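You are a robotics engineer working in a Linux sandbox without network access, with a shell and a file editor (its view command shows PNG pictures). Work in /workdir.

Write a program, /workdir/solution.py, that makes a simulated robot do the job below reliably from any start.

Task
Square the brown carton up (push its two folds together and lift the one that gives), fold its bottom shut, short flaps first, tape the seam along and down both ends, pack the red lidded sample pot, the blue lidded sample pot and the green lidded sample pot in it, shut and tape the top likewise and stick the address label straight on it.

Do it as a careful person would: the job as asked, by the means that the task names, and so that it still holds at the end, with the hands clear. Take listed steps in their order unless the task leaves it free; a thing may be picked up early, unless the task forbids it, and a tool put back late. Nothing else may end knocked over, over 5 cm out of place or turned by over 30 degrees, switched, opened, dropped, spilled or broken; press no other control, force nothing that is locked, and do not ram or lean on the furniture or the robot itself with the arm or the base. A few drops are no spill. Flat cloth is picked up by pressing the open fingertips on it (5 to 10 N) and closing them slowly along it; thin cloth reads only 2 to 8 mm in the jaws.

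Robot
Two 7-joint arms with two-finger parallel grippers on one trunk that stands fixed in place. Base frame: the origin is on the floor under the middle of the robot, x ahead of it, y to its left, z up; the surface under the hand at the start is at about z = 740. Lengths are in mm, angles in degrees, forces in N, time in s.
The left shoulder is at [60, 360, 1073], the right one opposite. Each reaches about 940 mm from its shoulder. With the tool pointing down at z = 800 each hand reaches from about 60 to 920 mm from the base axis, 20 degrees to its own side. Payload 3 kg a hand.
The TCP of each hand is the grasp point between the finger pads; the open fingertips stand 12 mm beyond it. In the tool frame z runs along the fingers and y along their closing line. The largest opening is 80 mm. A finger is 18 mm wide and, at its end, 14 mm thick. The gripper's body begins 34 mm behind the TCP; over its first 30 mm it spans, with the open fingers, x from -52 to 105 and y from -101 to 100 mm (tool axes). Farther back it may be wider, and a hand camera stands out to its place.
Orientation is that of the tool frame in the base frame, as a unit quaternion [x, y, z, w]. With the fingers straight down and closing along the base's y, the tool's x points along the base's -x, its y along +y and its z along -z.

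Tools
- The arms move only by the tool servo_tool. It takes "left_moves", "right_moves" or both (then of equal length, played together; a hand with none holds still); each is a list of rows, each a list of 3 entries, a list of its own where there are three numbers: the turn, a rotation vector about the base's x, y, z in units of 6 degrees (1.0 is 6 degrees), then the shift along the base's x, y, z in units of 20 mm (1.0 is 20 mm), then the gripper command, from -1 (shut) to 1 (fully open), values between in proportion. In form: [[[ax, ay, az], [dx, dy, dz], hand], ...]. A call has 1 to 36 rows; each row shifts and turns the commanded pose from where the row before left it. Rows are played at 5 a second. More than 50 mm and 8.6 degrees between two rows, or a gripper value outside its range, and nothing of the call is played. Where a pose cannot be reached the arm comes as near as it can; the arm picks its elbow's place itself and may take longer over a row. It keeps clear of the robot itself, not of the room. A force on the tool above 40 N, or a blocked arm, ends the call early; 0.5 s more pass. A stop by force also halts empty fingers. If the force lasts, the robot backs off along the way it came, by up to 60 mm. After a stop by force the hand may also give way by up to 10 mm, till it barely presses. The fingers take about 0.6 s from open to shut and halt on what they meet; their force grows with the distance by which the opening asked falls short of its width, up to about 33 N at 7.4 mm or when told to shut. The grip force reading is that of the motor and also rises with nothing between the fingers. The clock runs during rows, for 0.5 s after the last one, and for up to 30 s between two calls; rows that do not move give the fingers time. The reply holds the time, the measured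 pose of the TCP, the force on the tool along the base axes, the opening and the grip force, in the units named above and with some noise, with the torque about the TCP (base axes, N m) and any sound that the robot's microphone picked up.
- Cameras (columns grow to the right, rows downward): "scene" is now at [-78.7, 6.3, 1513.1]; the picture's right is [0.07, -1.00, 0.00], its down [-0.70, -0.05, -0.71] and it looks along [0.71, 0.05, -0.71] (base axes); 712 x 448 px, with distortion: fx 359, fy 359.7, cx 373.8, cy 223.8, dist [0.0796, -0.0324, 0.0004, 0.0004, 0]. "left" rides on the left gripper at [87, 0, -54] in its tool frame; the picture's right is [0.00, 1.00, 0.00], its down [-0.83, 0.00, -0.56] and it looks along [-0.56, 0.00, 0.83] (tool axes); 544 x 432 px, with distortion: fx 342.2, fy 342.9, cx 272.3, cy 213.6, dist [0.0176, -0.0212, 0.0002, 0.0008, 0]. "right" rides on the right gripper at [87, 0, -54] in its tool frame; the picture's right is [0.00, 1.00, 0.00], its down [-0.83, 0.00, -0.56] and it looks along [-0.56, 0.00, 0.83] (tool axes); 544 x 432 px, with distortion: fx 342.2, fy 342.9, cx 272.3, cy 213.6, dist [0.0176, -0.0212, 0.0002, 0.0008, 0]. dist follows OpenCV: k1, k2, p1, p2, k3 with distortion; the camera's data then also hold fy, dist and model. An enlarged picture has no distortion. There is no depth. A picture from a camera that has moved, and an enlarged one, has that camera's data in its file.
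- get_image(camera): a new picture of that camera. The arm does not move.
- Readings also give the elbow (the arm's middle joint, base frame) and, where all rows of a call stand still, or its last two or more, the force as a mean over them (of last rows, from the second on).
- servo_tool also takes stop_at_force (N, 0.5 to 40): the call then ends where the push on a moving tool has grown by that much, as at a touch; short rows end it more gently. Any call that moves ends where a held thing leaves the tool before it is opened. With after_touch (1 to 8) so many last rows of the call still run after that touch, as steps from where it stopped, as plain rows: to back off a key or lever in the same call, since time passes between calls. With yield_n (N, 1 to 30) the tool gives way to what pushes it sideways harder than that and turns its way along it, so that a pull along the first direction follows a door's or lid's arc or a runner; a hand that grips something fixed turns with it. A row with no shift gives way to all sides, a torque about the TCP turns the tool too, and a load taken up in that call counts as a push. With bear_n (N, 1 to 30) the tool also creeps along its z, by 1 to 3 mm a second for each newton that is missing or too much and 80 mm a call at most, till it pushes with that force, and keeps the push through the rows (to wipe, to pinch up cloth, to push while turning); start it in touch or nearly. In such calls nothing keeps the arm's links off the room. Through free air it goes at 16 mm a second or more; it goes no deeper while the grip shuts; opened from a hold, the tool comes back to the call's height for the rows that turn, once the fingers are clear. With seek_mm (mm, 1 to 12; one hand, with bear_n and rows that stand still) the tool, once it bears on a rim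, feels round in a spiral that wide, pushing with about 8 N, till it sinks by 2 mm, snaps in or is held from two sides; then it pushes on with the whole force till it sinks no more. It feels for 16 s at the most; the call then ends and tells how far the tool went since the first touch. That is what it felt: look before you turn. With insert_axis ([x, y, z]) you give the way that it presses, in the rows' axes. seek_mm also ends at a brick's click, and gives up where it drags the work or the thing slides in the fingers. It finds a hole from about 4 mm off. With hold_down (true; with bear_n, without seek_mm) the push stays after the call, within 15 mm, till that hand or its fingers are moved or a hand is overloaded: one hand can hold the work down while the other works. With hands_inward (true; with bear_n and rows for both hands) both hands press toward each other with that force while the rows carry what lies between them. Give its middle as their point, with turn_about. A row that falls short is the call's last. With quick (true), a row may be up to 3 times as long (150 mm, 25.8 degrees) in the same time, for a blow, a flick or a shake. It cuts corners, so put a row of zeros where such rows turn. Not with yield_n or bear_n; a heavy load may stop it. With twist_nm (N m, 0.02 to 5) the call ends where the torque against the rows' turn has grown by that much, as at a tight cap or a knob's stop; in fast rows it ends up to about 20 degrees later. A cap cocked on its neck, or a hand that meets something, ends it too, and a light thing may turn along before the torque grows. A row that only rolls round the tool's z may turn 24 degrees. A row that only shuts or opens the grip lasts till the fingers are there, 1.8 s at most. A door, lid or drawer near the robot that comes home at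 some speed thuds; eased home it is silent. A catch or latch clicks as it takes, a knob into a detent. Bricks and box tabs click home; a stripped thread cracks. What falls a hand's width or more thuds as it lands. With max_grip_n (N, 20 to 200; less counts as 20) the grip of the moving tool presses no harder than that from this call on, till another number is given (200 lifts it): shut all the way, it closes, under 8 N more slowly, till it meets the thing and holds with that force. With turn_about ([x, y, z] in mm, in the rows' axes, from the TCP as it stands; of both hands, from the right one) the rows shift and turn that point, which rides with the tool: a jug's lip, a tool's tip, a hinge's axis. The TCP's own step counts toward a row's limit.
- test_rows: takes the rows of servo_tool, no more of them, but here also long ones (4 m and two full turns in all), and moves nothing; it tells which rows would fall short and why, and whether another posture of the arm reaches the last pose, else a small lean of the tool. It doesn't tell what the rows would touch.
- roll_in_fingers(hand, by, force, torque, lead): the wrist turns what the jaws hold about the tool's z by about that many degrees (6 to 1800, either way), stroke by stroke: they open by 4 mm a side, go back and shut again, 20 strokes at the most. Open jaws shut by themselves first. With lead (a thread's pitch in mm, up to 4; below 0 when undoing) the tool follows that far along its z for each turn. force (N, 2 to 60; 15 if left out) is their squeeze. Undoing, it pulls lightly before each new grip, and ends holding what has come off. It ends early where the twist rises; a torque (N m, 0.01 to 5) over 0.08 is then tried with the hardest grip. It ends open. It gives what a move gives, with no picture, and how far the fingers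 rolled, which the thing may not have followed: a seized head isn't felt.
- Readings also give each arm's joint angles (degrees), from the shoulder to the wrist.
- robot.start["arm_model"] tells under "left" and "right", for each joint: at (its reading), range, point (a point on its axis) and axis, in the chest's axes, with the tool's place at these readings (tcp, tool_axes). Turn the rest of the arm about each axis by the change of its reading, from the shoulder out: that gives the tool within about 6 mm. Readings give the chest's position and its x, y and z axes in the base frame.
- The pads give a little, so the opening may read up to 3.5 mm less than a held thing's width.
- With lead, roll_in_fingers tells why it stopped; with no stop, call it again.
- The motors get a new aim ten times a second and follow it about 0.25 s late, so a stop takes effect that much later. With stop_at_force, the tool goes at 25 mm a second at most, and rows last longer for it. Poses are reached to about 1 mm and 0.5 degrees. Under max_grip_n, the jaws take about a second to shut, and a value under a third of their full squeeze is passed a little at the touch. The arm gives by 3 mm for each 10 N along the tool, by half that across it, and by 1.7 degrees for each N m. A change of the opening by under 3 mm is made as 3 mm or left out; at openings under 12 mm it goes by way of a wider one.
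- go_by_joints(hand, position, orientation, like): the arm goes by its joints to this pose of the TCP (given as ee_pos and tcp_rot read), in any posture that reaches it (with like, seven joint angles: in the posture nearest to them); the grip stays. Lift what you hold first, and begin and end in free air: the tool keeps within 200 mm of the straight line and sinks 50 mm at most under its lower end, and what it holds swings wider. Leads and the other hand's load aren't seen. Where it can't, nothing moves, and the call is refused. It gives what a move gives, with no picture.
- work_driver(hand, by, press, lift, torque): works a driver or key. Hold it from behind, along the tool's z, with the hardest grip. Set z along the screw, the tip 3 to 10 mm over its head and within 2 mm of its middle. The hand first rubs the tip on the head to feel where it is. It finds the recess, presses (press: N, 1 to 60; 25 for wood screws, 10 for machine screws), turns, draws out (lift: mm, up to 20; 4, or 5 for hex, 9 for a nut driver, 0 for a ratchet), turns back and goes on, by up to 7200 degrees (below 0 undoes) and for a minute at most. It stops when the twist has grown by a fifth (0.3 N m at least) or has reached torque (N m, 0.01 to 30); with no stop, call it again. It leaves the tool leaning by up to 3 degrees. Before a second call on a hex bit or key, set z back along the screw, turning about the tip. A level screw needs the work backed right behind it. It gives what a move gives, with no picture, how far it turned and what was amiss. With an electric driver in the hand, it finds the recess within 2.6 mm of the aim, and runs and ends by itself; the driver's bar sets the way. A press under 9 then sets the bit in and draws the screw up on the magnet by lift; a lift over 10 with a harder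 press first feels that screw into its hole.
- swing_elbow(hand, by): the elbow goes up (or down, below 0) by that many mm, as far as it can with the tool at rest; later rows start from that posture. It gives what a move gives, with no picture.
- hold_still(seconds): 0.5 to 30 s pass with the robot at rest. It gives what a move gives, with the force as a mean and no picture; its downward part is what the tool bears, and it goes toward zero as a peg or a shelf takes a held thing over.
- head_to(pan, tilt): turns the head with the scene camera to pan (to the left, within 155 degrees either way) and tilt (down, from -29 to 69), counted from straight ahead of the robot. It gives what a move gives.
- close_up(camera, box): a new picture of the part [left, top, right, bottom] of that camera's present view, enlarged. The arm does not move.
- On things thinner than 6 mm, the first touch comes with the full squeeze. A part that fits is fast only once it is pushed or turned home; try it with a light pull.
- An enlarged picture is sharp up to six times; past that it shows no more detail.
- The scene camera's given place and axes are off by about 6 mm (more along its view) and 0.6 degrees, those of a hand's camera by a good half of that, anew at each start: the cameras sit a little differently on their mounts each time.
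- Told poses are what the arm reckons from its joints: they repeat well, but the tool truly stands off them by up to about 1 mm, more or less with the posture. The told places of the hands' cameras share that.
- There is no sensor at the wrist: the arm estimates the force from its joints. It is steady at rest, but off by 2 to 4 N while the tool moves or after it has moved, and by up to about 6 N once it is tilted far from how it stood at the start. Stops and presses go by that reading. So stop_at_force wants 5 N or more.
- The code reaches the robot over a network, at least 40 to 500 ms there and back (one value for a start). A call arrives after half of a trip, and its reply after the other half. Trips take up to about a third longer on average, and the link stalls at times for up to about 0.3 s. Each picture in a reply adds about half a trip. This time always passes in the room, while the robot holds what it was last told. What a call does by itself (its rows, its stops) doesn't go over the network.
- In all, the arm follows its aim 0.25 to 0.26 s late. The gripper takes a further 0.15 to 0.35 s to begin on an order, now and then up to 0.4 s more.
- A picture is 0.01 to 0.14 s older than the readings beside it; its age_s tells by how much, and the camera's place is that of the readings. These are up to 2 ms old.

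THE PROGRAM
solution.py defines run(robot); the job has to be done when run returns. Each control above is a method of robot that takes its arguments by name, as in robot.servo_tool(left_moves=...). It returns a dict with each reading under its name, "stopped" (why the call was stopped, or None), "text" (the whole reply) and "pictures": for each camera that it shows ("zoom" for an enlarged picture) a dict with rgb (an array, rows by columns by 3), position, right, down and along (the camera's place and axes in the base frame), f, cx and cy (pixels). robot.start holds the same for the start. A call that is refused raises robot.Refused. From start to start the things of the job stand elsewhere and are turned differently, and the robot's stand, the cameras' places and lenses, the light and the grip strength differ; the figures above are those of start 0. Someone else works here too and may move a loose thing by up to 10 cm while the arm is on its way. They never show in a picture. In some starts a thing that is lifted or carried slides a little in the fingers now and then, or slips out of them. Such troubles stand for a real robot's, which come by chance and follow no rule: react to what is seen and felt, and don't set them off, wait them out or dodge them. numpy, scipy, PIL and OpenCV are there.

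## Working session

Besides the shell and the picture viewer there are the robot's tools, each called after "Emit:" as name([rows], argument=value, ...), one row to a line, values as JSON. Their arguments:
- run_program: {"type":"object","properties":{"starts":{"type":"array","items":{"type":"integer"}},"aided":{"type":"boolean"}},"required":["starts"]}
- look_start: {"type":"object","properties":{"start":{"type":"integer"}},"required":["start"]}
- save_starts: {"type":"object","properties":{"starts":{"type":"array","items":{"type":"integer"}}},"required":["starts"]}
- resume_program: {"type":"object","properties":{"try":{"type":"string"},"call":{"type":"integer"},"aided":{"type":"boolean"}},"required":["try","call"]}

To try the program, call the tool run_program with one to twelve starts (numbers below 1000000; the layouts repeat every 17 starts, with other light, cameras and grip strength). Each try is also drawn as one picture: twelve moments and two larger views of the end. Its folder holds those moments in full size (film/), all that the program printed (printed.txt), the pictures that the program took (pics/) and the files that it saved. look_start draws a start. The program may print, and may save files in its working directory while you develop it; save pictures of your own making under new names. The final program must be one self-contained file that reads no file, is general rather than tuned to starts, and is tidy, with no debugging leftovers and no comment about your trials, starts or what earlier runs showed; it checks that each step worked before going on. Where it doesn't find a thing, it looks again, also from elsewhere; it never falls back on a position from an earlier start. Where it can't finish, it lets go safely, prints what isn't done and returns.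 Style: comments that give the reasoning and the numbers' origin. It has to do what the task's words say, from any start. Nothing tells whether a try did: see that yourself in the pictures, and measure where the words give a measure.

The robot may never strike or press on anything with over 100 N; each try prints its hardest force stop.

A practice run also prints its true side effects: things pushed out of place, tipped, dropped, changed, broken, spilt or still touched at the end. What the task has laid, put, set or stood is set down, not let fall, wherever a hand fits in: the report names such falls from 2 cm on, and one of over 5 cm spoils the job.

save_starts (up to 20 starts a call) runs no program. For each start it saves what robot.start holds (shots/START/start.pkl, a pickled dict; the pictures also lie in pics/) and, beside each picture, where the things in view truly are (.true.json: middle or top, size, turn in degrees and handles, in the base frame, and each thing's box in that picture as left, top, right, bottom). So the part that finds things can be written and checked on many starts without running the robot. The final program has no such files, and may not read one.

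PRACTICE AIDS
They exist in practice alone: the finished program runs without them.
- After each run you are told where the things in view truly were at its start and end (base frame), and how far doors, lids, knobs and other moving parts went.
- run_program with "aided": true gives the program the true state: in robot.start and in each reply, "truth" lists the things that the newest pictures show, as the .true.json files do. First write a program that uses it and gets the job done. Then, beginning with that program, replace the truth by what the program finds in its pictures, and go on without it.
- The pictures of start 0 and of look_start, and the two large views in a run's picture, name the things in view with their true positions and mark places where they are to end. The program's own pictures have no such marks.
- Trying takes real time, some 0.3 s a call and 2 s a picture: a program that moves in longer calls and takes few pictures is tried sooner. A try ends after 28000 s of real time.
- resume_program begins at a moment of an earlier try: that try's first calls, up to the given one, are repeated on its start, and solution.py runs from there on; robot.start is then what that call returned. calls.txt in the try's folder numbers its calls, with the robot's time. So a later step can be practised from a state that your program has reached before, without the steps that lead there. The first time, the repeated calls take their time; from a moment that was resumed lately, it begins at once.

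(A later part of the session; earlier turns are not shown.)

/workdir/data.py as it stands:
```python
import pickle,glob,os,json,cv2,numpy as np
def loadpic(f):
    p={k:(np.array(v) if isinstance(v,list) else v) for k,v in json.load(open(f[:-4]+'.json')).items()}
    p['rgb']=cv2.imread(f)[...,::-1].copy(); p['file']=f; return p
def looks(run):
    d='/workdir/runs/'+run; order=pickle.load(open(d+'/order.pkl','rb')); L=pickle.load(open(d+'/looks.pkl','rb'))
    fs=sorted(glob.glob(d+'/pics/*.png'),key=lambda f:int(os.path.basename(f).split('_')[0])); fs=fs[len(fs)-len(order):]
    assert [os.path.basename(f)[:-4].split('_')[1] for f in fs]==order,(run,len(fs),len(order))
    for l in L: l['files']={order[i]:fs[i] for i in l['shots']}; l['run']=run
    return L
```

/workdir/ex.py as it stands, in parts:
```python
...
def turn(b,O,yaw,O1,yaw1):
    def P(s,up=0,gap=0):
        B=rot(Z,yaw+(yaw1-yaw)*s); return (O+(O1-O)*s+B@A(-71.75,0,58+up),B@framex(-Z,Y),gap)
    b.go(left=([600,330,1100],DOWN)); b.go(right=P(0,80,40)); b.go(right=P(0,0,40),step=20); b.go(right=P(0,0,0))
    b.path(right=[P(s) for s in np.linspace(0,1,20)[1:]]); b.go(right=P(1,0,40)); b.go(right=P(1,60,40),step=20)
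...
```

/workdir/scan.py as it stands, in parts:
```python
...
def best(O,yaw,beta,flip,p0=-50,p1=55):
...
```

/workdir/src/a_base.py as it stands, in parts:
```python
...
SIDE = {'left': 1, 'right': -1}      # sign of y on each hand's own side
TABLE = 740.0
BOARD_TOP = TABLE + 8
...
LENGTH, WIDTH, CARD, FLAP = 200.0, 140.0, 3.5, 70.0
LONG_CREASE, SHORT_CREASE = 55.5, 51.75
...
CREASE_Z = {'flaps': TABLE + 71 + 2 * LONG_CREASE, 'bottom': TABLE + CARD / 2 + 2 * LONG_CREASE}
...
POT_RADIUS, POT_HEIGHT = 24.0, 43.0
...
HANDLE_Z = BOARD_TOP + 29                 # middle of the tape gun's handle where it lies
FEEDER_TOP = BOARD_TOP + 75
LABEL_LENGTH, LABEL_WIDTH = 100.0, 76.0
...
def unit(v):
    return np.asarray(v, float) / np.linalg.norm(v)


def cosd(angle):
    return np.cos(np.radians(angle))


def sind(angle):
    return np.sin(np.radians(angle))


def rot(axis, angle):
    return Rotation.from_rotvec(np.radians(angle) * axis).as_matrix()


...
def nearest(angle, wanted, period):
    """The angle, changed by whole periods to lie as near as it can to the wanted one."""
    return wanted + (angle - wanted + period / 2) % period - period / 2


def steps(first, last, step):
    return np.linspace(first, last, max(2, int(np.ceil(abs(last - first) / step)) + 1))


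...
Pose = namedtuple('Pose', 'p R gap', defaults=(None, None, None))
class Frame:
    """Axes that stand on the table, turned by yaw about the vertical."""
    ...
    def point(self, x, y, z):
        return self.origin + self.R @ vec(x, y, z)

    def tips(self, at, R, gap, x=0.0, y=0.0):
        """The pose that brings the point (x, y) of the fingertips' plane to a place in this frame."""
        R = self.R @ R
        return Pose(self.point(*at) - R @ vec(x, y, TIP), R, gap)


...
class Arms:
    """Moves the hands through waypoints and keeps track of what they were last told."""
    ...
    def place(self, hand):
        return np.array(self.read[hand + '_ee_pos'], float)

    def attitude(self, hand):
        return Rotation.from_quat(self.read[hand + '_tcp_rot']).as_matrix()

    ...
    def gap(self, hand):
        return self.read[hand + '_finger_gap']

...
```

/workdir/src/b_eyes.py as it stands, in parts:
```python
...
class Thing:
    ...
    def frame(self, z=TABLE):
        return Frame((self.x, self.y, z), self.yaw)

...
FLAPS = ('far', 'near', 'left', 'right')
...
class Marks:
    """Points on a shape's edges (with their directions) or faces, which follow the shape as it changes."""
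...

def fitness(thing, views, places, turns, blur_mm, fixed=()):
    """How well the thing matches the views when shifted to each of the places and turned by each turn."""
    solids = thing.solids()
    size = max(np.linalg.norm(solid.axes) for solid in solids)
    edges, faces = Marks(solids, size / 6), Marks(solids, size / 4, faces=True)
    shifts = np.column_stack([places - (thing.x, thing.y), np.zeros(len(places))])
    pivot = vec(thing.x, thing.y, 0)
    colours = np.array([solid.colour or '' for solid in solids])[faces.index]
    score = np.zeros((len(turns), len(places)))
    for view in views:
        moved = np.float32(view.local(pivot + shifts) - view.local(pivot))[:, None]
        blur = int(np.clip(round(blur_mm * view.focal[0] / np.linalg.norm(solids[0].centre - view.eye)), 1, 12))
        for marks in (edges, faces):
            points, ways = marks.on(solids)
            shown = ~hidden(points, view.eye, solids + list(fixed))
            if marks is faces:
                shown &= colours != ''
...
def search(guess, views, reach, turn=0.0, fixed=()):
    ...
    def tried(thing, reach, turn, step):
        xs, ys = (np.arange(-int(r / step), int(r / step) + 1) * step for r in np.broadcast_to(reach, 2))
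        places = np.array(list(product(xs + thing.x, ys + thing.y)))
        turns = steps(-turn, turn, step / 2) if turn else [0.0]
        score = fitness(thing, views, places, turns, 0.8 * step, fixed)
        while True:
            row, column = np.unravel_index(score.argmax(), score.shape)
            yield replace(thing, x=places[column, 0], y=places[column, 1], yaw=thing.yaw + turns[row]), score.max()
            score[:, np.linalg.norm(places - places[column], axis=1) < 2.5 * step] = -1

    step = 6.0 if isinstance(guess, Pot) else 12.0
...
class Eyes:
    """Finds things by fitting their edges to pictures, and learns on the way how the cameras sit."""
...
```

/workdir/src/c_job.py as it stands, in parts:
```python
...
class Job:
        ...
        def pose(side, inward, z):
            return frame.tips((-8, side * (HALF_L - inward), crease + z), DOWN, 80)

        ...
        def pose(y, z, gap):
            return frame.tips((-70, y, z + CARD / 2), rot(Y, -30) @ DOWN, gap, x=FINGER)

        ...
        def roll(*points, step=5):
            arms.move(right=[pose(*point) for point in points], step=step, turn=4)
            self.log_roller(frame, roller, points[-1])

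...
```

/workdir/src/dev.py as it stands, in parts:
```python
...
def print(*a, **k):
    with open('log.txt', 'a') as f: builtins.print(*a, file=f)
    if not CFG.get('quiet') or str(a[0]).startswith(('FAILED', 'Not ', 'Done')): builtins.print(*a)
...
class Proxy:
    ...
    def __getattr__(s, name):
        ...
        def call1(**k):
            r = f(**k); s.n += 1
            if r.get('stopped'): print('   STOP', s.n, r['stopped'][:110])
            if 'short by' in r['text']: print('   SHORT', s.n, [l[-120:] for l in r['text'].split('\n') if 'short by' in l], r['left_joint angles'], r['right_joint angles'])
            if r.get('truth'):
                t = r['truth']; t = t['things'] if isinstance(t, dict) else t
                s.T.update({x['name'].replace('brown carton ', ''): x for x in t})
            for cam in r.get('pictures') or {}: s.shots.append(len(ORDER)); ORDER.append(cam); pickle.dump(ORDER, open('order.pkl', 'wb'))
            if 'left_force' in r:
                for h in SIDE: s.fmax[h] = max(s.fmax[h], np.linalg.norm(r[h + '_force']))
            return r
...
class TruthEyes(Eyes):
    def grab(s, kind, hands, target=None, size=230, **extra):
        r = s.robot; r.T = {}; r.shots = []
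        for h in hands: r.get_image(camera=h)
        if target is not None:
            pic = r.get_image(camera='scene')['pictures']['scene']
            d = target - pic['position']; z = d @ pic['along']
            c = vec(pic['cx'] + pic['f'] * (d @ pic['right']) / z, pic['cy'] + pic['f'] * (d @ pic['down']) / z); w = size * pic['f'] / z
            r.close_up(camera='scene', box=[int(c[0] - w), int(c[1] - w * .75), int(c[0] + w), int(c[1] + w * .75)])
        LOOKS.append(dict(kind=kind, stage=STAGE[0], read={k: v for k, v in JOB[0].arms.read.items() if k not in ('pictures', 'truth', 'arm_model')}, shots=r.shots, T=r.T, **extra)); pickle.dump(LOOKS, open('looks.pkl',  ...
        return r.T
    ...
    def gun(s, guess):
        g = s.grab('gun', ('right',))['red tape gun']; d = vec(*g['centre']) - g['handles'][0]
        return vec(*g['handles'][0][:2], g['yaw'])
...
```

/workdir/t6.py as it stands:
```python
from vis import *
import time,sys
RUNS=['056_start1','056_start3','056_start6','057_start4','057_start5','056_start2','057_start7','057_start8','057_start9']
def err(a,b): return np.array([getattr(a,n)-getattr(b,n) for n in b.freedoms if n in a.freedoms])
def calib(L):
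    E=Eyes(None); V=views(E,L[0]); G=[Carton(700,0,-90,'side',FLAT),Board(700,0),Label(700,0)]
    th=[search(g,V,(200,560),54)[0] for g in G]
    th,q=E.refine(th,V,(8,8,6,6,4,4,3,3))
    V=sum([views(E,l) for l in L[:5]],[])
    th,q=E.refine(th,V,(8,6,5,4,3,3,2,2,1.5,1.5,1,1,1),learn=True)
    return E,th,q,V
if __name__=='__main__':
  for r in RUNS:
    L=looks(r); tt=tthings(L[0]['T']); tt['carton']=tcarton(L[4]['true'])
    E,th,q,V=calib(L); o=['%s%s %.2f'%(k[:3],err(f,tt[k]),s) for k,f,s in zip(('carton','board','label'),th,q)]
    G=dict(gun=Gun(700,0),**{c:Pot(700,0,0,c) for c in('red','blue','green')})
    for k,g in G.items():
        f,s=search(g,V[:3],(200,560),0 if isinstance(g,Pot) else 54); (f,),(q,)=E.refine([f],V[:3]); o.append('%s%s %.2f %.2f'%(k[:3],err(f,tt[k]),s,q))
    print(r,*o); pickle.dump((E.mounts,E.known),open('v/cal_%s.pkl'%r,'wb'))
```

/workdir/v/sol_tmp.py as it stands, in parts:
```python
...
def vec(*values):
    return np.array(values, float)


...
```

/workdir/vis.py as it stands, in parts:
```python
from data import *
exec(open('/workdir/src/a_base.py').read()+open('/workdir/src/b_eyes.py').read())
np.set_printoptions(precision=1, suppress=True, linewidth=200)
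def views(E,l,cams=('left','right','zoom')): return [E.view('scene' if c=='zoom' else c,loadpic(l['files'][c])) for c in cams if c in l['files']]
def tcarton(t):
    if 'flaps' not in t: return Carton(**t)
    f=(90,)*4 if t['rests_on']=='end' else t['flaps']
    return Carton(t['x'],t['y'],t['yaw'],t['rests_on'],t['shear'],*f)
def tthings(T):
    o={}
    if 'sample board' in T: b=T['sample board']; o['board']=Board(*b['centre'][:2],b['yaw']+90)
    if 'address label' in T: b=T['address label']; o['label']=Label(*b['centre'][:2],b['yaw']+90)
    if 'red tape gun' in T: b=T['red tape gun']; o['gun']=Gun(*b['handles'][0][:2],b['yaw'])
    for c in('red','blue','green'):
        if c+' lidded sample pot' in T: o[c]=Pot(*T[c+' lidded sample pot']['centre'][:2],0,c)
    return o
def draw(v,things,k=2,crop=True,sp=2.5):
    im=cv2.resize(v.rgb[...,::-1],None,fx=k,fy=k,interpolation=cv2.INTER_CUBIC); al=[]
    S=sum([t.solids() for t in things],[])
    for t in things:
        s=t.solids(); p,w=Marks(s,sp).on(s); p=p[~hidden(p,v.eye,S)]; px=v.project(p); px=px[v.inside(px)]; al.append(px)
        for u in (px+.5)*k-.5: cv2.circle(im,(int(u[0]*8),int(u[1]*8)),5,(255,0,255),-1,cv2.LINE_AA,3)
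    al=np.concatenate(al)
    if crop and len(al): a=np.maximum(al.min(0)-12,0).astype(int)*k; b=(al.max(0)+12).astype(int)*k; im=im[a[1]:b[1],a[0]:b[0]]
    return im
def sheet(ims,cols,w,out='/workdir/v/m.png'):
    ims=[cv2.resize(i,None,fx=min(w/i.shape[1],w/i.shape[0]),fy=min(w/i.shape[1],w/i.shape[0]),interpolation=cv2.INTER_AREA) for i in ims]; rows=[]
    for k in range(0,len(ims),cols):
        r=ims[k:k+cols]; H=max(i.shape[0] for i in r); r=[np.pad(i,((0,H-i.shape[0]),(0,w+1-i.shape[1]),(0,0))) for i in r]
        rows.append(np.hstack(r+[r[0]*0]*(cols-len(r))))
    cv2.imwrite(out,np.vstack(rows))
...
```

```bash
cd /workdir; python3 - <<'E'
s=open('src/b_eyes.py').read()
s=s.replace('''def fitness(thing, views, places, turns, blur_mm, fixed=()):
    """How well the thing matches the views when shifted to each of the places and turned by each turn."""
    solids = thing.solids()
    size = max(np.linalg.norm(solid.axes) for solid in solids)
    edges, faces = Marks(solids, size / 6), Marks(solids, size / 4, faces=True)
    shifts = np.column_stack([places - (thing.x, thing.y), np.zeros(len(places))])
    pivot = vec(thing.x, thing.y, 0)
''','''def fitness(solids, views, blur_mm, fixed=(), shifts=np.zeros((1, 3)), turns=(0,), pivot=np.zeros(3)):
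    """How well the solids match the views, for each turn about the pivot (rows) and each shift (columns).
    The fixed solids only hide them."""
    size = max(np.linalg.norm(solid.axes) for solid in solids)
    edges, faces = Marks(solids, size / 6), Marks(solids, size / 4, faces=True)
''')
s=s.replace("score = np.zeros((len(turns), len(places)))","score = np.zeros((len(turns), len(shifts)))")
s=s.replace('''        places = np.array(list(product(xs + thing.x, ys + thing.y)))
        turns = steps(-turn, turn, step / 2) if turn else [0.0]
        score = fitness(thing, views, places, turns, 0.8 * step, fixed)
        while True:
            row, column = np.unravel_index(score.argmax(), score.shape)
            yield replace(thing, x=places[column, 0], y=places[column, 1], yaw=thing.yaw + turns[row]), score.max()
            score[:, np.linalg.norm(places - places[column], axis=1) < 2.5 * step] = -1
''','''        shifts = np.array(list(product(xs, ys, [0])))
        turns = steps(-turn, turn, step / 2) if turn else [0.0]
        score = fitness(thing.solids(), views, 0.8 * step, fixed, shifts, turns, thing.frame().origin)
        while True:
            row, column = np.unravel_index(score.argmax(), score.shape)
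            dx, dy, _ = shifts[column]
            yield replace(thing, x=thing.x + dx, y=thing.y + dy, yaw=thing.yaw + turns[row]), score.max()
            score[:, np.linalg.norm(shifts - shifts[column], axis=1) < 2.5 * step] = -1
''')
open('src/b_eyes.py','w').write(s)
E
cat > t8.py <<'E'
from t6 import *
A=np.arange(-90,91,6.)
def curve(c,name,V):
    o=[]
    for a in A:
        s=replace(c,**{name:a}).solids(); i=3*('right','far','left','near').index(name)+1
        o.append(fitness([s[i]],V,3,s[:i]+s[i+1:])[0,0])
    return np.array(o)
tab={}
for r in RUNS[:5]:
    L=looks(r); E=Eyes(None); E.mounts[:],E.known=pickle.load(open('v/cal_%s.pkl'%r,'rb'))
    for i,l in enumerate(L):
        if l['kind']!='carton' or i<8: continue
        t=tcarton(l['true'])
        if t.rests_on=='end' or l['stage'][:4] in('stic','push','pack'): continue
        V=views(E,l); o=[]; t0=time.time()
        for n in FLAPS:
            c=curve(t,n,V); k=c[A<60].argmax(); o.append('%4.0f:%4.0f(%2.0f) op%4.0f(%2.0f) sh%3.0f'%(getattr(t,n),A[c.argmax()],100*c.max(),A[k],100*c[k],100*c[-1]))
        tab.setdefault(l['stage'][:22],[]).append(' |'.join(o))
print(time.time()-t0)
for k,v in tab.items(): print(k); print('\n'.join(v))
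E
python3 t8.py
```

```text
0.8771464824676514
stand the carton botto
   0:   0(89) op   0(89) sh 37 |   0:   0(79) op   0(79) sh 40 |   0:   0(69) op   0(69) sh 20 |   0:   0(60) op   0(60) sh 42
   0:   0(86) op   0(86) sh 37 |   0:   0(78) op   0(78) sh 32 |   0:   0(51) op   0(51) sh 11 |   0:   0(67) op   0(67) sh 40
   0:   0(96) op   0(96) sh 42 |  -0:   0(87) op   0(87) sh 38 |   0:   0(58) op   0(58) sh 23 |   0:   0(61) op   0(61) sh 46
   0:   0(95) op   0(95) sh 41 |  -0:   0(90) op   0(90) sh 42 |   0:   0(63) op   0(63) sh 37 |   0:   0(63) op   0(63) sh 39
   0:   0(92) op   0(92) sh 49 |   0:   0(77) op   0(77) sh 34 |   0:   0(61) op   0(61) sh 18 |   0:   0(68) op   0(68) sh 47
fold the short bottom 
  90:  90(103) op  48(55) sh103 |  89:  90(109) op  54(50) sh109 |   0:   0(65) op   0(65) sh 37 |   0:  90(67) op   0(54) sh 67
  90:  90(105) op  48(55) sh105 |  88:  90(108) op  30(51) sh108 |   0:   0(50) op   0(50) sh 26 |   0:  90(67) op   0(58) sh 67
  91:  90(109) op  48(57) sh109 |  90:  90(110) op  48(52) sh110 |   0:   0(64) op   0(64) sh 43 |   0:  90(73) op   0(53) sh 73
  91:  90(104) op  12(52) sh104 |  91:  90(108) op  30(55) sh108 |   0:   0(71) op   0(71) sh 52 |   0:   0(77) op   0(77) sh 72
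  91:  90(105) op  48(57) sh105 |  90:  90(109) op  48(54) sh109 |   0:   0(61) op   0(61) sh 36 |   0:  90(68) op   0(52) sh 68
turn the carton
  89:  90(102) op  54(66) sh102 |  90:  90(96) op  48(72) sh 96 |   0:   0(87) op   0(87) sh 54 |  -0:   0(93) op   0(93) sh 59
  88:  84(96) op  54(67) sh 94 |  90:  90(100) op  48(76) sh100 |   0:   0(89) op   0(89) sh 55 |  -0:   0(86) op   0(86) sh 60
  90:  90(108) op  54(67) sh108 |  91:  90(96) op  48(73) sh 96 |   0:   0(93) op   0(93) sh 52 |   0:   0(91) op   0(91) sh 58
  91:  90(105) op  54(59) sh105 |  91:  90(90) op  48(73) sh 90 |   0:   0(88) op   0(88) sh 48 |   0:   0(89) op   0(89) sh 58
  90:  90(106) op  54(59) sh106 |  91:  90(96) op  48(75) sh 96 |   0:   0(87) op   0(87) sh 53 |  -0:   0(88) op   0(88) sh 56
fold the long bottom f
  90:  42(42) op  42(42) sh-14 |  90:  84(39) op -12(29) sh 31 |  90:  90(41) op  42(30) sh 41 |  90:  90(61) op  24(50) sh 61
  90:  42(42) op  42(42) sh -4 |  90:  84(22) op  12(14) sh  5 |  90:  90(39) op  42(22) sh 39 |  90:  24(46) op  24(46) sh 46
  90:  90(55) op  30(37) sh 55 |  91:  84(35) op  24(26) sh 17 |  90:  90(45) op  42(34) sh 45 |  90:  90(61) op  24(52) sh 61
  91:  42(34) op  42(34) sh -6 |  91:  84(16) op -18( 9) sh -0 |  90:  90(34) op  54(22) sh 34 |  90:  90(51) op  24(48) sh 51
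  90:  90(70) op  42(40) sh 70 |  90:  84(36) op  12(22) sh 21 |  90:  90(43) op  42(28) sh 43 |  90:  90(55) op -24(53) sh 55
tape the bottom
  90:  48(50) op  48(50) sh 35 |  90:  84(65) op  54(59) sh 65 |  90:  42(78) op  42(78) sh 71 |  90:  90(75) op  48(66) sh 75
  90:  36(44) op  36(44) sh 15 |  90:  84(65) op  54(60) sh 63 |  90:  90(72) op  42(68) sh 72 |  90:  90(73) op  48(66) sh 73
  90:  90(55) op  42(44) sh 55 |  91:  90(64) op  54(59) sh 64 |  90:  72(76) op  42(68) sh 73 |  90:  48(71) op  48(71) sh 70
  91:  90(56) op  54(47) sh 56 |  91:  -6(61) op  -6(61) sh 54 |  90:  90(84) op  48(67) sh 84 |  90:  90(85) op  42(62) sh 85
  90:  90(60) op  42(51) sh 60 |  90:  84(62) op -12(60) sh 60 |  90:  42(75) op  42(75) sh 70 |  90:  72(72) op  48(63) sh 69
turn the carton over
   1:   0(65) op   0(65) sh 34 |   0:   0(58) op   0(58) sh 29 |   1:   0(98) op   0(98) sh 51 |   1:   0(80) op   0(80) sh 45
   0:   0(63) op   0(63) sh 37 |   0:   0(44) op   0(44) sh 25 |   1:   0(96) op   0(96) sh 60 |   2:   0(87) op   0(87) sh 45
   0:   0(59) op   0(59) sh 31 |   0:   0(68) op   0(68) sh 38 |   1:   0(95) op   0(95) sh 57 |   1:   0(95) op   0(95) sh 48
  -0:   0(70) op   0(70) sh 39 |   0:   0(69) op   0(69) sh 40 |   2:   0(96) op   0(96) sh 52 |   1:   0(90) op   0(90) sh 52
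   1:   0(63) op   0(63) sh 33 |   0:   0(48) op   0(48) sh 25 |   1:   0(96) op   0(96) sh 59 |   1:   0(86) op   0(86) sh 47
open the top flaps
 -53: -54(108) op -54(108) sh 41 | -57: -60(96) op -60(96) sh 68 | -63: -66(95) op -66(95) sh 59 | -65: -66(98) op -66(98) sh 58
 -51: -54(110) op -54(110) sh 45 | -55: -54(107) op -54(107) sh 67 | -62: -66(92) op -66(92) sh 65 | -63: -66(88) op -66(88) sh 62
 -52: -54(108) op -54(108) sh 38 | -56: -54(103) op -54(103) sh 76 | -63: -66(94) op -66(94) sh 60 | -63: -66(93) op -66(93) sh 66
 -54: -54(108) op -54(108) sh 47 | -55: -54(101) op -54(101) sh 70 | -64: -66(92) op -66(92) sh 65 | -64: -66(89) op -66(89) sh 63
 -52: -54(107) op -54(107) sh 43 | -56: -54(103) op -54(103) sh 70 | -63: -66(95) op -66(95) sh 62 | -64: -66(99) op -66(99) sh 60
fold the short top fla
  71:  72(103) op  48(68) sh 56 |  70:  66(104) op  54(89) sh 73 | -63: -66(92) op -66(92) sh 39 | -65: -66(102) op -66(102) sh 44
  66:  66(106) op  48(66) sh 57 |  70:  66(105) op  54(89) sh 74 | -62: -66(90) op -66(90) sh 40 | -63: -66(88) op -66(88) sh 45
  69:  72(95) op  48(67) sh 57 |  67:  66(105) op  54(92) sh 77 | -63: -60(94) op -60(94) sh 36 | -63: -66(91) op -66(91) sh 51
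  69:  66(93) op  48(66) sh 59 |  70:  72(104) op  54(89) sh 75 | -64: -66(93) op -66(93) sh 42 | -63: -66(94) op -66(94) sh 50
  69:  72(94) op  48(66) sh 57 |  68:  66(104) op  54(92) sh 76 | -63: -66(92) op -66(92) sh 37 | -64: -66(98) op -66(98) sh 49
fold the long top flap
  90:  42(40) op  42(40) sh-14 |  90: -12(38) op -12(38) sh 35 |  90:  90(49) op  42(33) sh 49 |  90:  90(60) op  18(58) sh 60
  90:  42(33) op  42(33) sh 24 |  90: -24(35) op -24(35) sh 34 |  90:  90(54) op  42(24) sh 54 |  90:  90(53) op -24(45) sh 53
  90:  42(42) op  42(42) sh  0 |  90:  90(46) op -18(41) sh 46 |  90:  90(48) op  54(27) sh 48 |  90:  90(57) op  24(46) sh 57
  90:  48(38) op  48(38) sh 33 |  90: -24(25) op -24(25) sh  5 |  90:  90(36) op  54(25) sh 36 |  90:  90(63) op  18(50) sh 63
  90:  90(56) op  42(40) sh 56 |  90:  90(39) op -24(32) sh 39 |  90:  90(39) op  42(25) sh 39 | -64: -66(81) op -66(81) sh 48
tape the top
  90:  48(56) op  48(56) sh 31 |  90: -12(67) op -12(67) sh 61 |  90:  42(74) op  42(74) sh 71 |  90:  90(75) op  48(71) sh 75
  90:  48(48) op  48(48) sh 16 |  90:  84(68) op  -6(65) sh 64 |  90:  42(73) op  42(73) sh 73 |  90:  90(75) op  48(67) sh 75
  90:  48(57) op  48(57) sh 40 |  90:  84(71) op  54(56) sh 60 |  90:  90(91) op  42(65) sh 91 |  90:  90(92) op  48(62) sh 92
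  90:  48(50) op  48(50) sh 29 |  90: -12(68) op -12(68) sh 59 |  90:  90(69) op  42(68) sh 69 |  90:  90(73) op  42(72) sh 73
  88:  90(108) op  54(58) sh108 |  83:  84(98) op  54(69) sh 86 |  39:  42(87) op  42(87) sh 50 | -63: -66(99) op -66(99) sh 72
```

```bash
cd /workdir; cat > t2.py <<'E'
from vis import *
L=looks('056_start3')
ims=[]
for i in (11,14,16,18,23,25,31,33,46,47,48):
    for c,f in L[i]['files'].items():
        if c!='scene': ims.append(cv2.imread(f))
sheet(ims[:18],6,320)
E
python3 t2.py
```

```text
(no output)
```

View /workdir/v/m.png

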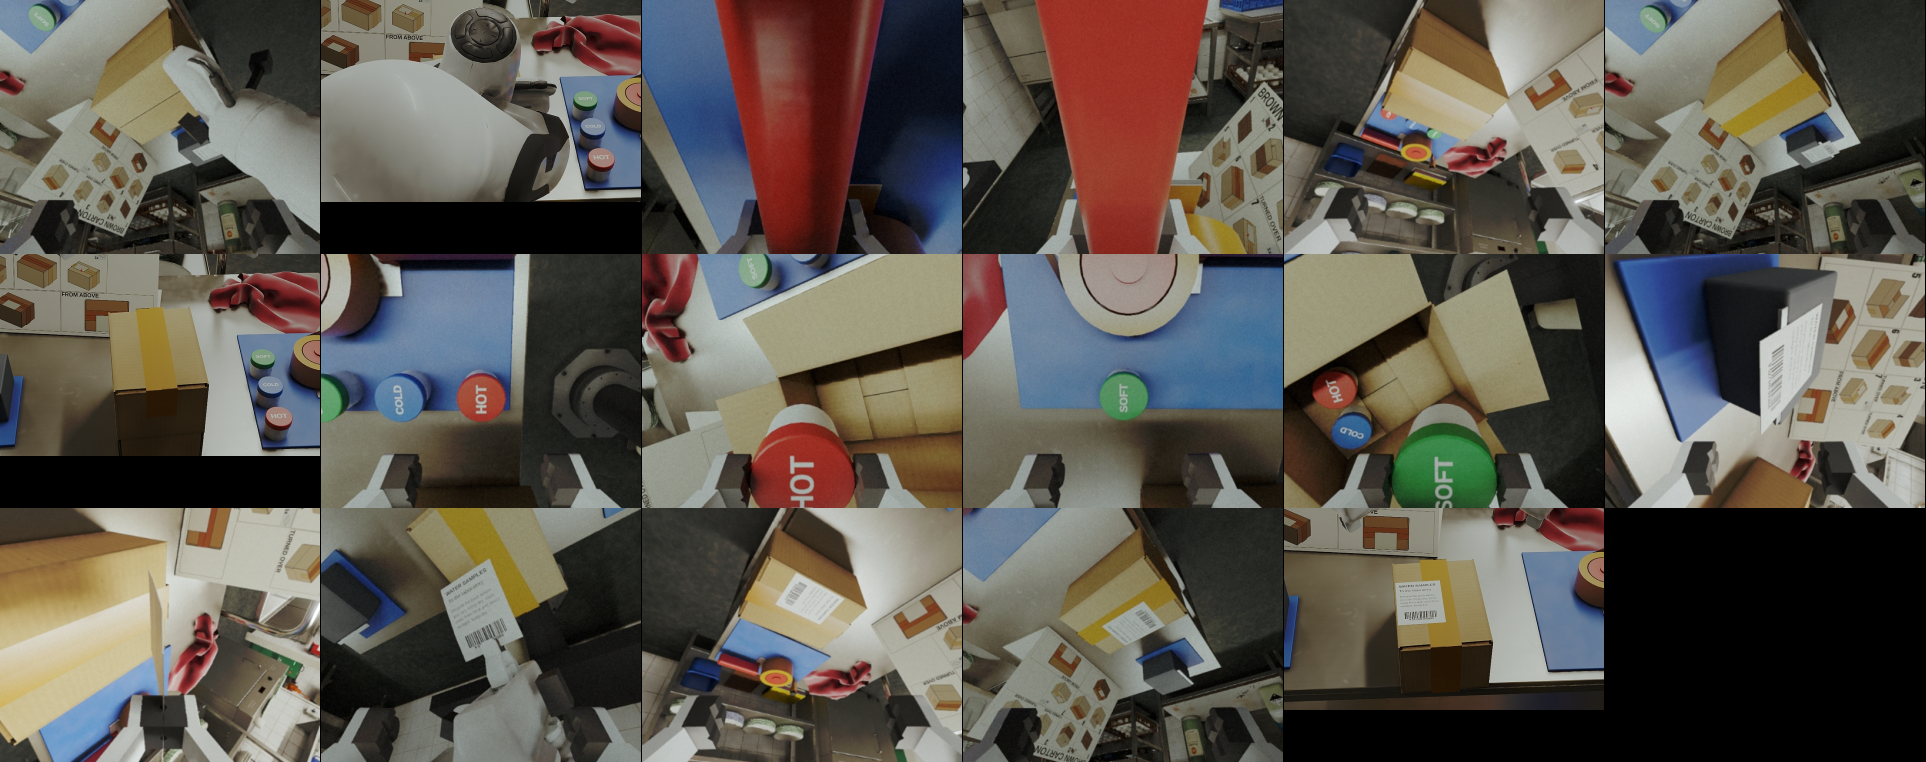

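```bash
cd /workdir; cat > src/b_eyes.py <<'E'

# ------------------------------------------------------------------------------------------ shapes
# The sizes of the things are those that fit their pictures; only their places change from job to job.

# A box or, if round, a cylinder about its third axis. The axes are half extents, as columns.
Solid = namedtuple('Solid', 'centre axes colour round', defaults=(None, False))


def block(frame, centre, size, colour=None, round=False):
    return Solid(frame.point(*centre), frame.R * vec(*size) / 2, colour, round)


def rod(start, end, radius):
    along = (end - start) / 2
    across = unit(np.cross(along, vec(1, 1, 0.1)))
    return Solid(start + along, np.column_stack([across * radius, np.cross(unit(along), across) * radius, along]),
                 round=True)


@dataclass
class Thing:
    """Something that stands on the table. Its freedoms are the fields that pictures have to tell."""
    x: float
    y: float
    yaw: float = 0.0

    freedoms = ('x', 'y', 'yaw')

    def frame(self, z=TABLE):
        return Frame((self.x, self.y, z), self.yaw)

    def apart(self, other):
        """How far it lies from the other, counting a degree as a millimetre."""
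        return np.linalg.norm([self.x - other.x, self.y - other.y, self.yaw - other.yaw])


class Board(Thing):
    """The blue board under the pots and the tape gun."""

    def solids(self):
        return [block(self.frame(), (0, 0, 4), (320, 230, 8), 'blue')]

    def bears(self, thing):
        x, y, _ = self.frame().local(thing.frame().origin)
        return abs(x) < 160 and abs(y) < 115


@dataclass
class Label(Thing):
    """The address label, heading from its bar code to its first line."""
    z: float = FEEDER_TOP + 0.5

    def solids(self):
        return [block(self.frame(self.z), (0, 0, 0), (LABEL_LENGTH, LABEL_WIDTH, 0.2), 'white')]


class Feeder(Thing):
    """The label's feeder on its board, placed by the label that juts out of it."""

    def label(self):
        return Label(self.x, self.y, self.yaw)

    def solids(self):
        frame = self.frame(BOARD_TOP)
        return self.label().solids() + [block(frame, (37, 0, 37), (108, 117, 74)),
                                        block(frame, (16.5, 0, -4), (179, 150, 8), 'blue')]


class Gun(Thing):
    """The tape gun lying on its side, heading from its handle to its head: handle, roll and hub."""

    def solids(self):
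        frame = self.frame(HANDLE_Z)
        return [block(frame, (5, 0, 0), (130, 21, 31), 'red'),
                block(frame, (130, 27, 1), (108, 108, 50), round=True),
                block(frame, (130, 27, 26), (75.6, 75.6, 0.2), 'red', round=True)]


@dataclass
class Pot(Thing):
    colour: str = ''
    foot: float = BOARD_TOP

    freedoms = ('x', 'y')

    def solids(self):
        frame = self.frame(self.foot + POT_HEIGHT)
        return [block(frame, (0, 0, -5.5), (47.2, 47.2, 11.5), self.colour, round=True),
                block(frame, (0, 0, -27), (41.2, 41.2, 32), round=True)]


FLAPS = ('far', 'near', 'left', 'right')
FLAT, SHUT = 2.0, 90.0


@dataclass
class Carton(Thing):
    """Placed by the middle of the face that it rests on and the heading of its length (on end: of its axis)."""
    rests_on: str = 'side'   # 'side' (a long wall), 'flaps' (bottom up), 'end' (a short wall) or 'bottom'
    shear: float = 90.0      # angle between its long and short walls
    far: float = 0.0         # the four upper flaps, named for yaw 0: 0 stands straight, below 0 leans out
    near: float = 0.0
    left: float = 0.0
    right: float = 0.0

    @property
    def freedoms(self):
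        shear = ('shear',) if self.shear != FLAT else ()
        flaps = FLAPS if self.rests_on in CREASE_Z else ()
        return ('x', 'y', 'yaw') + shear + tuple(name for name in flaps if getattr(self, name) != SHUT)

    def solids(self):
        """Three panels for each wall in turn (right, far, left, near): the wall, its upper and its lower flap."""
        across = WIDTH * vec(cosd(self.shear), sind(self.shear), 0)
        corners = np.array([-X * LENGTH / 2, X * LENGTH / 2, X * LENGTH / 2 + across, -X * LENGTH / 2 + across])
        if self.rests_on == 'side':
            axes, height = np.column_stack([X, Z, -Y]), CARD
        elif self.rests_on == 'end':
            corners, axes, height = corners - across / 2, rot(Y, 90), LENGTH / 2 + CARD
        else:
            corners, axes, height = corners - across / 2, np.eye(3), CREASE_Z[self.rests_on] - LONG_CREASE - TABLE
        lower = SHUT if self.rests_on == 'bottom' else 0
        panels = []
        for index, upper in enumerate((self.right, self.far, self.left, self.near)):
            along = (corners[(index + 1) % 4] - corners[index]) / 2
            out = np.cross(unit(along), Z)
            middle = corners[index] + along + out * CARD / 2
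            crease, spare = ((LONG_CREASE, 1), (SHORT_CREASE, -1))[index % 2]
            panels.append((middle, along, out, Z * crease))
            for end, angle in ((1, upper), (-1, lower)):
                reach = (end * Z * cosd(angle) - out * sind(angle)) * (FLAP + 1) / 2
                panels.append((middle + end * crease * Z + reach, along + unit(along) * spare,
                               unit(np.cross(reach, along)), reach))
        frame = self.frame(TABLE + height)
        R = frame.R @ axes
        return [Solid(frame.origin + R @ middle, R @ np.column_stack([along, normal * CARD / 2, up]), 'brown')
                for middle, along, normal, up in panels]


@dataclass
class Held(Thing):
    """A thing that was taken at the pose grip and is now carried at the pose hand. Between flat pads it
    can only slide along the tool's x and z (here x and y) and turn about their closing line (yaw)."""
    thing: Thing = None
    grip: Pose = None
    hand: Pose = None

    def solids(self):
        R = self.hand.R @ rot(Y, self.yaw) @ self.grip.R.T
        origin = self.hand.p + self.hand.R @ vec(self.x, 0, self.y)
        return [solid._replace(centre=origin + R @ (solid.centre - self.grip.p), axes=R @ solid.axes)
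                for solid in self.thing.solids()]

    def correct(self, pose):
        """The pose that brings the thing where the given one would have, had it not slid."""
        R = pose.R @ rot(Y, -self.yaw)
        return Pose(pose.p - R @ vec(self.x, 0, self.y), R, pose.gap)


def arm_solids(arms, hand):
    """The arm, as far as it blocks a view: fingers, gripper, camera, wrist, forearm and upper arm."""
    p, R, elbow = arms.place(hand), arms.attitude(hand), vec(*arms.read[hand + '_elbow'])
    boxes = [((0, side * (arms.gap(hand) / 2 + 12), -11), (13, 14, 25)) for side in (-1, 1)]
    boxes += [((0, 0, -68), (34, 106, 36)), ((26, 0, -64), (82, 24, 22))]
    wrist = p - 210 * R[:, 2]
    return ([Solid(p + R @ vec(*centre), R * vec(*half)) for centre, half in boxes]
            + [rod(p - 100 * R[:, 2], p - 290 * R[:, 2], 58), rod(wrist, elbow, 100),
               rod(elbow, vec(60, 360 * SIDE[hand], 1073), 90)])


def hidden(points, eye, solids):
    """Which of the points a solid hides from the eye. Solids are shrunk by 0.3 mm to spare their own edges."""
    found = np.zeros(len(points), bool)
    for solid in solids:
        sizes = np.linalg.norm(solid.axes, axis=0)
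        inverse = np.linalg.inv(solid.axes * np.maximum(sizes - 0.3, 0.01) / sizes).T
        start, ray = (points - solid.centre) @ inverse, (eye - points) @ inverse + 1e-9
        enter, leave = np.sort([(-1 - start) / ray, (1 - start) / ray], axis=0)
        if solid.round:
            a, b, c = ((p[:, :2] * q[:, :2]).sum(1) for p, q in ((ray, ray), (start, ray), (start, start)))
            root = np.sqrt(np.maximum(b * b - a * (c - 1), 0))
            enter[:, 0], leave[:, 0] = (-b - root) / a, (-b + root) / a
        found |= np.maximum(enter.max(1), 0) < np.minimum(leave.min(1), 1)
    return found


class Marks:
    """Points on a shape's edges (with their directions) or faces, which follow the shape as it changes."""

    def __init__(self, solids, spacing, faces=False):
        marks = []
        for index, solid in enumerate(solids):
            counts = np.round(2 * np.linalg.norm(solid.axes, axis=0) / spacing).astype(int)
            for at, way in (self._on_faces if faces else self._on_edges)(solid, counts):
                marks.append((index, at, way))
        self.index, self.at, self.way = (np.array(column) for column in zip(*marks))

    @staticmethod
    def _spread(count):
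        return (np.arange(count) + 0.5) / count * 2 - 1 if count else ()

    def _on_edges(self, solid, counts):
        if solid.round:
            for angle, z in product(180 * self._spread(3 * counts[0]), (-1, 1)):
                yield (cosd(angle), sind(angle), z), (-sind(angle), cosd(angle), 0)
            return
        for axis in range(3):
            for a, b, c in product(self._spread(counts[axis]), (-1, 1), (-1, 1)):
                yield np.roll((a, b, c), axis), np.eye(3)[axis]

    def _on_faces(self, solid, counts):
        for axis in (2,) if solid.round else range(3):
            for a, b, c in product((-1, 1), *(self._spread(counts[(axis + k) % 3]) for k in (1, 2))):
                if not solid.round or np.hypot(b, c) < 0.95:
                    yield np.roll((a, b, c), axis), X

    def on(self, solids):
        centres, axes = (np.array([solid[k] for solid in solids])[self.index] for k in (0, 1))
        ways = np.einsum('nij,nj->ni', axes, self.way)
        return centres + np.einsum('nij,nj->ni', axes, self.at), ways / np.linalg.norm(ways, axis=1)[:, None]


# ---------------------------------------------------------------------------------------- pictures

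# Hue, its allowed spread and least chroma in CIE Lab; wide, since light and colour cast vary and lids glare.
COLOURS = {'brown': (90, 30, 11), 'blue': (268, 40, 5), 'red': (35, 35, 7), 'green': (145, 32, 7)}
CAMERAS = ('left', 'right', 'scene')


class View:
    """A picture without lens distortion, its edges and colours, the camera that took it and the solids
    that stood in its way."""

    BINS = 8

    def __init__(self, camera, picture, mount, blocks):
        self.camera, self.mount, self.blocks = camera, mount, blocks
        self.eye = np.array(picture['position'], float)
        self.axes = np.array([picture[name] for name in ('right', 'down', 'along')], float)
        self.focal = vec(picture['f'], picture.get('fy') or picture['f'])
        self.centre = vec(picture['cx'], picture['cy'])
        rgb = np.ascontiguousarray(picture['rgb'], np.uint8)
        if picture.get('dist') is not None:
            lens = np.array([[self.focal[0], 0, self.centre[0]], [0, self.focal[1], self.centre[1]], [0, 0, 1]])
            rgb = cv2.undistort(rgb, lens, np.array(picture['dist'], float))
        self.size = vec(*rgb.shape[1::-1])
        if camera in SIDE:      # a hand's own fingertips show from 0.28 focal lengths below the centre
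            self.size[1] = self.centre[1] + 0.28 * self.focal[1]
        self.lab = cv2.GaussianBlur(cv2.cvtColor(rgb.astype(np.float32) / 255, cv2.COLOR_RGB2Lab), (0, 0), 0.8)
        dx, dy = (cv2.Sobel(self.lab, cv2.CV_32F, *order, scale=1 / 8) for order in ((1, 0), (0, 1)))
        # Products of the colour gradients: they give the contrast across any direction.
        self.slopes = cv2.GaussianBlur(np.dstack([(dx * dx).sum(2), (dx * dy).sum(2), (dy * dy).sum(2)]), (0, 0), 0.6)
        # Most of a picture is plain, so a low quantile of the contrast measures its grain.
        self.grain = max(np.sqrt(np.percentile(self.slopes[..., 0] + self.slopes[..., 2], 25)), 0.3)
        self._distances, self._maps = None, {}

    def local(self, points):
        """Points in the camera's axes, corrected for how it sits on its mount."""
        seen = (points - self.eye) @ self.axes.T - self.mount[:3]
        return seen - np.cross(np.radians(self.mount[3:]), seen)

    def pixels(self, seen):
        return self.centre + self.focal * seen[..., :2] / np.maximum(seen[..., 2:], 1)

    def project(self, points):
        return self.pixels(self.local(points))

    def normals(self, points, ways):
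        along = self.project(points + ways) - self.project(points)
        return along[:, ::-1] * (1, -1) / (np.linalg.norm(along, axis=1)[:, None] + 1e-9)

    def inside(self, pixels):
        u, v = pixels[..., 0], pixels[..., 1]
        return (u > 5) & (v > 5) & (u < self.size[0] - 6) & (v < self.size[1] - 6)

    def shows(self, points, solids):
        shown = self.inside(self.project(points))
        shown[shown] = ~hidden(points[shown], self.eye, solids + self.blocks)
        return shown

    def edge_map(self, blur):
        """For each direction, how much nearer a pixel is to such an edge than its surroundings are."""
        if self._distances is None:
            xx, xy, yy = cv2.split(self.slopes)
            angle, contrast = np.arctan2(2 * xy, xx - yy) / 2, np.sqrt(xx + yy) / self.grain * 20
            dx, dy = (np.int16(contrast * part) for part in (np.cos(angle), np.sin(angle)))
            edges = cv2.Canny(dx, dy, 40, 70, L2gradient=True) > 0
            self._distances = [
                cv2.distanceTransform(np.uint8(~edges | (abs(nearest(np.degrees(angle), way, 180) - way) > 20)),
                                      cv2.DIST_L2, 3) for way in np.arange(self.BINS) * 180 / self.BINS]
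        if blur not in self._maps:
            near = [np.exp(-0.5 * (np.minimum(distance, 5 * blur) / blur) ** 2) for distance in self._distances]
            self._maps[blur] = np.array([m - 0.7 * cv2.blur(m, (8 * blur + 9,) * 2) for m in near], np.float16)
        return self._maps[blur]

    def colour_map(self, colour):
        """From 0 to 1, how much each pixel has that colour."""
        if colour not in self._maps:
            light, a, b = cv2.split(self.lab)
            chroma = np.hypot(a, b)
            if colour == 'white':
                match = np.clip((light - 50) / 15, 0, 1) * np.clip((16 - chroma) / 6, 0, 1)
            else:
                hue, spread, least = COLOURS[colour]
                off = abs(nearest(np.degrees(np.arctan2(b, a)), hue, 360) - hue)
                match = np.clip((spread - off) / 10, 0, 1) * np.clip((chroma - least) / 6, 0, 1)
            self._maps[colour] = match
        return self._maps[colour]

    def edges_near(self, pixels, normals, blur):
        """How far along its normal each pixel is from an edge that runs its way, and how sure that is."""
        reach = int(2.5 * blur + 2)
        shifts = np.arange(-reach, reach + 1)
        at = np.float32(pixels[:, None] + shifts[:, None] * normals[:, None])
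        xx, xy, yy = np.moveaxis(cv2.remap(self.slopes, at[..., 0], at[..., 1], cv2.INTER_LINEAR), 2, 0)
        u, v = normals[:, :1], normals[:, 1:]
        across = np.maximum(u * u * xx + 2 * u * v * xy + v * v * yy, 0)
        contrast = np.sqrt(across) / self.grain
        before, here, after = contrast[:, :-2], contrast[:, 1:-1], contrast[:, 2:]
        peak = (here > before) & (here >= after)
        offsets = shifts[1:-1] + peak * (after - before) / (2 * np.maximum(2 * here - before - after, 1e-6))
        aligned = (across / (xx + yy + 1e-9))[:, 1:-1] ** 6
        weights = peak * aligned * here ** 2 / (here ** 2 + 9) * np.exp(-0.5 * (offsets / blur) ** 2)
        total = weights.sum(1)
        return (weights * offsets).sum(1) / (total + 1e-9), np.minimum(total, 1)


def fitness(solids, views, blur_mm, fixed=(), shifts=np.zeros((1, 3)), turns=(0,), pivot=np.zeros(3)):
    """How well the solids match the views in edges and colour, for each turn about the pivot (rows) and
    each shift (columns). The fixed solids only hide them."""
    size = max(np.linalg.norm(solid.axes) for solid in solids)
    edges, faces = Marks(solids, size / 6), Marks(solids, size / 4, faces=True)
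    colours = np.array([solid.colour or '' for solid in solids])[faces.index]
    score = np.zeros((len(turns), len(shifts)))
    for view in views:
        moved = np.float32(view.local(pivot + shifts) - view.local(pivot))[:, None]
        blur = int(np.clip(round(blur_mm * view.focal[0] / np.linalg.norm(solids[0].centre - view.eye)), 1, 16))
        for marks in (edges, faces):
            points, ways = marks.on(solids)
            shown = ~hidden(points, view.eye, solids + list(fixed))
            if marks is faces:
                shown &= colours != ''
            if not shown.any():
                continue
            if marks is faces:
                names, layer = np.unique(colours[shown], return_inverse=True)
                maps = np.array([view.colour_map(name) for name in names]) * 0.4
            else:
                maps = view.edge_map(blur)
            for row, turn in enumerate(turns):
                R = rot(Z, turn)
                turned = (points[shown] - pivot) @ R.T + pivot
                if marks is edges:
                    u, v = view.normals(turned, ways[shown] @ R.T).T
                    layer = np.round(np.arctan2(v, u) / np.pi * view.BINS).astype(int) % view.BINS
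                pixels = view.pixels(np.float32(view.local(turned)) + moved)
                inside = view.inside(pixels)
                u, v = np.moveaxis((pixels * inside[..., None] + 0.5).astype(np.int32), 2, 0)
                score[row] += (maps[layer, v, u] * inside).mean(1, dtype=np.float32)
    return score / len(views)


def search(guess, views, reach, turn=0.0, fixed=()):
    """The best match within reach (along x and y) and turn of the guess: a coarse grid first, then a
    fine one round each of its three best places. Returns the thing and its fitness."""
    def tried(thing, reach, turn, step):
        xs, ys = (np.arange(-int(r / step), int(r / step) + 1) * step for r in np.broadcast_to(reach, 2))
        shifts = np.array(list(product(xs, ys, [0])))
        turns = steps(-turn, turn, step / 2) if turn and 'yaw' in thing.freedoms else [0.0]
        score = fitness(thing.solids(), views, 0.8 * step, fixed, shifts, turns, thing.frame().origin)
        while True:
            row, column = np.unravel_index(score.argmax(), score.shape)
            dx, dy, _ = shifts[column]
            yield replace(thing, x=thing.x + dx, y=thing.y + dy, yaw=thing.yaw + turns[row]), score.max()
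            score[:, np.linalg.norm(shifts - shifts[column], axis=1) < 2.5 * step] = -1

    step = 6.0 if isinstance(guess, Pot) else 12.0
    coarse = tried(guess, reach, turn, step)
    return max((next(tried(next(coarse)[0], step, min(turn, step / 2), step / 4)) for _ in range(3)),
               key=lambda found: found[1])


def flap_angle(carton, name, views):
    """The angle at which that flap matches best. Other edges of the carton can pass for a flap's, so an
    angle far from the expected one has to win by a margin."""
    def match(angle):
        solids = replace(carton, **{name: angle}).solids()
        flap = solids.pop(3 * ('right', 'far', 'left', 'near').index(name) + 1)
        return fitness([flap], views, 3, solids)[0, 0] + 0.15 * np.exp(-((angle - getattr(carton, name)) / 20) ** 2)

    return max(np.arange(-90, SHUT + 1, 6), key=match)


class Eyes:
    """Finds things by fitting their edges to pictures, and learns on the way how the cameras sit."""

    def __init__(self, arms):
        self.arms, self.scene = arms, None
        self.mounts = np.zeros((len(CAMERAS), 6))
        # The stated errors of the cameras' places and axes, as an information matrix.
        errors = np.array([[3, 3, 4, .3, .3, .3]] * 2 + [[5, 5, 9, .5, .5, .5]])
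        self.known = np.diag(errors.ravel() ** -2.0)

    def view(self, camera, picture):
        blocks = [solid for hand in SIDE if hand != camera for solid in arm_solids(self.arms, hand)]
        return View(camera, picture, self.mounts[CAMERAS.index(camera)], blocks)

    def take(self, hands, target=None, size=230):
        """New views from those hands and, given a target, the scene camera's close-up of size mm round it."""
        robot = self.arms.robot
        views = [self.view(hand, robot.get_image(camera=hand)['pictures'][hand]) for hand in hands]
        if target is not None:
            scene = self.scene = self.scene or self.view('scene', robot.get_image(camera='scene')['pictures']['scene'])
            centre, half = scene.project(target), size * scene.focal / scene.local(target)[2] * (1, 0.75)
            box = np.clip([centre - half, centre + half], 0, scene.size).astype(int).ravel().tolist()
            views.append(self.view('scene', robot.close_up(camera='scene', box=box)['pictures']['zoom']))
        return views

    def refine(self, things, views, fixed=(), blurs=(5, 4, 3, 3, 2, 2, 1.5, 1, 1), learn=False):
        """Pulls the things' edges onto the nearest edges in the views (Gauss-Newton, with the search
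        narrowing). Returns the things and the share of each one's edges that were found."""
        things = list(things)
        free = [(index, name) for index, thing in enumerate(things) for name in thing.freedoms]
        size = len(free) + self.mounts.size
        mounts = self.mounts.copy()
        marks = [Marks(thing.solids(), 9 if isinstance(thing, Carton) else 4) for thing in things]
        for blur in blurs:
            shapes = [thing.solids() for thing in things]
            normal, pull = np.zeros((size, size)), np.zeros(size)
            found, sought = np.zeros(len(things)), np.zeros(len(things))
            for index, thing in enumerate(things):
                points, ways = marks[index].on(shapes[index])
                nudged = {column: marks[index].on(replace(thing, **{name: getattr(thing, name) + 0.1}).solids())[0]
                          for column, (owner, name) in enumerate(free) if owner == index}
                for view in views:
                    shown = view.shows(points, sum(shapes, list(fixed)))
                    if shown.sum() < 5:
                        continue
                    seen, normals = view.local(points[shown]), view.normals(points[shown], ways[shown])
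                    pixels, scale = view.pixels(seen), max(1.0, view.focal[0] / 700)
                    offsets, weights = view.edges_near(pixels, normals, blur * scale)
                    changed = {column: view.local(others[shown]) for column, others in nudged.items()}
                    changes = [*np.eye(3), *(np.cross(np.radians(axis), seen) for axis in np.eye(3))]
                    for column, change in enumerate(changes, len(free) + 6 * CAMERAS.index(view.camera)):
                        changed[column] = seen - 0.1 * change
                    slopes = np.zeros((len(pixels), size))
                    for column, others in changed.items():
                        slopes[:, column] = ((view.pixels(others) - pixels) * normals).sum(1) / 0.1
                    found[index] += weights.sum()
                    sought[index] += len(weights)
                    # Neighbouring marks err alike, so a view counts as no more than 25 readings good to a pixel.
                    weights = weights * min(0.3, 25 / len(weights)) / scale ** 2
                    normal += slopes.T @ (slopes * weights[:, None])
                    pull += slopes.T @ (offsets * weights)
            normal += np.diag([0.02] * len(free) + [0] * self.mounts.size)
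            normal[len(free):, len(free):] += self.known
            pull[len(free):] -= self.known @ (self.mounts - mounts).ravel()
            step = np.linalg.solve(normal, pull)
            for (index, name), change in zip(free, step):
                things[index] = replace(things[index], **{name: getattr(things[index], name) + change})
            self.mounts += step[len(free):].reshape(self.mounts.shape)
        if learn:
            self.known = np.linalg.inv(np.linalg.inv(normal)[len(free):, len(free):])
        else:
            self.mounts[:] = mounts
        return things, found / np.maximum(sought, 30)
E
python3 - <<'E'
s=open('/workdir/src/a_base.py').read()
s=s.replace("""    def tips(self, at""","""    def local(self, point):
        return self.R.T @ (point - self.origin)

    def tips(self, at""")
open('/workdir/src/a_base.py','w').write(s)
s=open('/workdir/vis.py').read()
s=s.replace("def views(E,l,cams=('left','right','zoom')): return [E.view('scene' if c=='zoom' else c,loadpic(l['files'][c])) for c in cams if c in l['files']]",
"""def views(E,l,cams=('left','right','zoom')):
    E.arms=Arms.__new__(Arms); E.arms.read=l['read']; o=[]
    for c in cams:
        if c in l['files']:
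            p=loadpic(l['files'][c]); v=E.view('scene' if c=='zoom' else c,p); v.rgb=cv2.cvtColor(v.lab,cv2.COLOR_Lab2RGB); v.rgb=np.uint8(v.rgb*255); o.append(v)
    return o""")
s=s.replace("o['label']=Label(","o['label']=Feeder(").replace("p=p[~hidden(p,v.eye,S)]","p=p[v.shows(p,S)]")
open('/workdir/vis.py','w').write(s)
s=open('/workdir/t6.py').read()
s=s.replace("Label(700","Feeder(700").replace("V,(8,","V,blurs=(8,")
open('/workdir/t6.py','w').write(s)
E
cat > t2.py <<'E'
from t6 import *
class A:
    def __init__(s,x): s.x=x
    def solids(s): return s.x
ims=[]
for r in ('056_start3','057_start4'):
  L=looks(r); E=Eyes(None)
  for i in (0,11,16,36):
    for v in views(E,L[i],('right','zoom')):
        b=v.blocks; im=v.rgb[...,::-1].copy(); uu,vv=np.meshgrid(np.arange(0,im.shape[1],4),np.arange(0,im.shape[0],4))
        d=np.stack([(uu-v.centre[0])/v.focal[0],(vv-v.centre[1])/v.focal[1],uu*0+1],-1).reshape(-1,3)@v.axes
        h=hidden(v.eye+d*1500,v.eye,b).reshape(uu.shape); im[vv[h],uu[h]]=(255,0,255);im[vv[h],uu[h]+1]=(255,0,255)
        if h.any(): ims.append(im)
sheet(ims,4,400)
E
python3 t2.py
```

```text
(no output)
```

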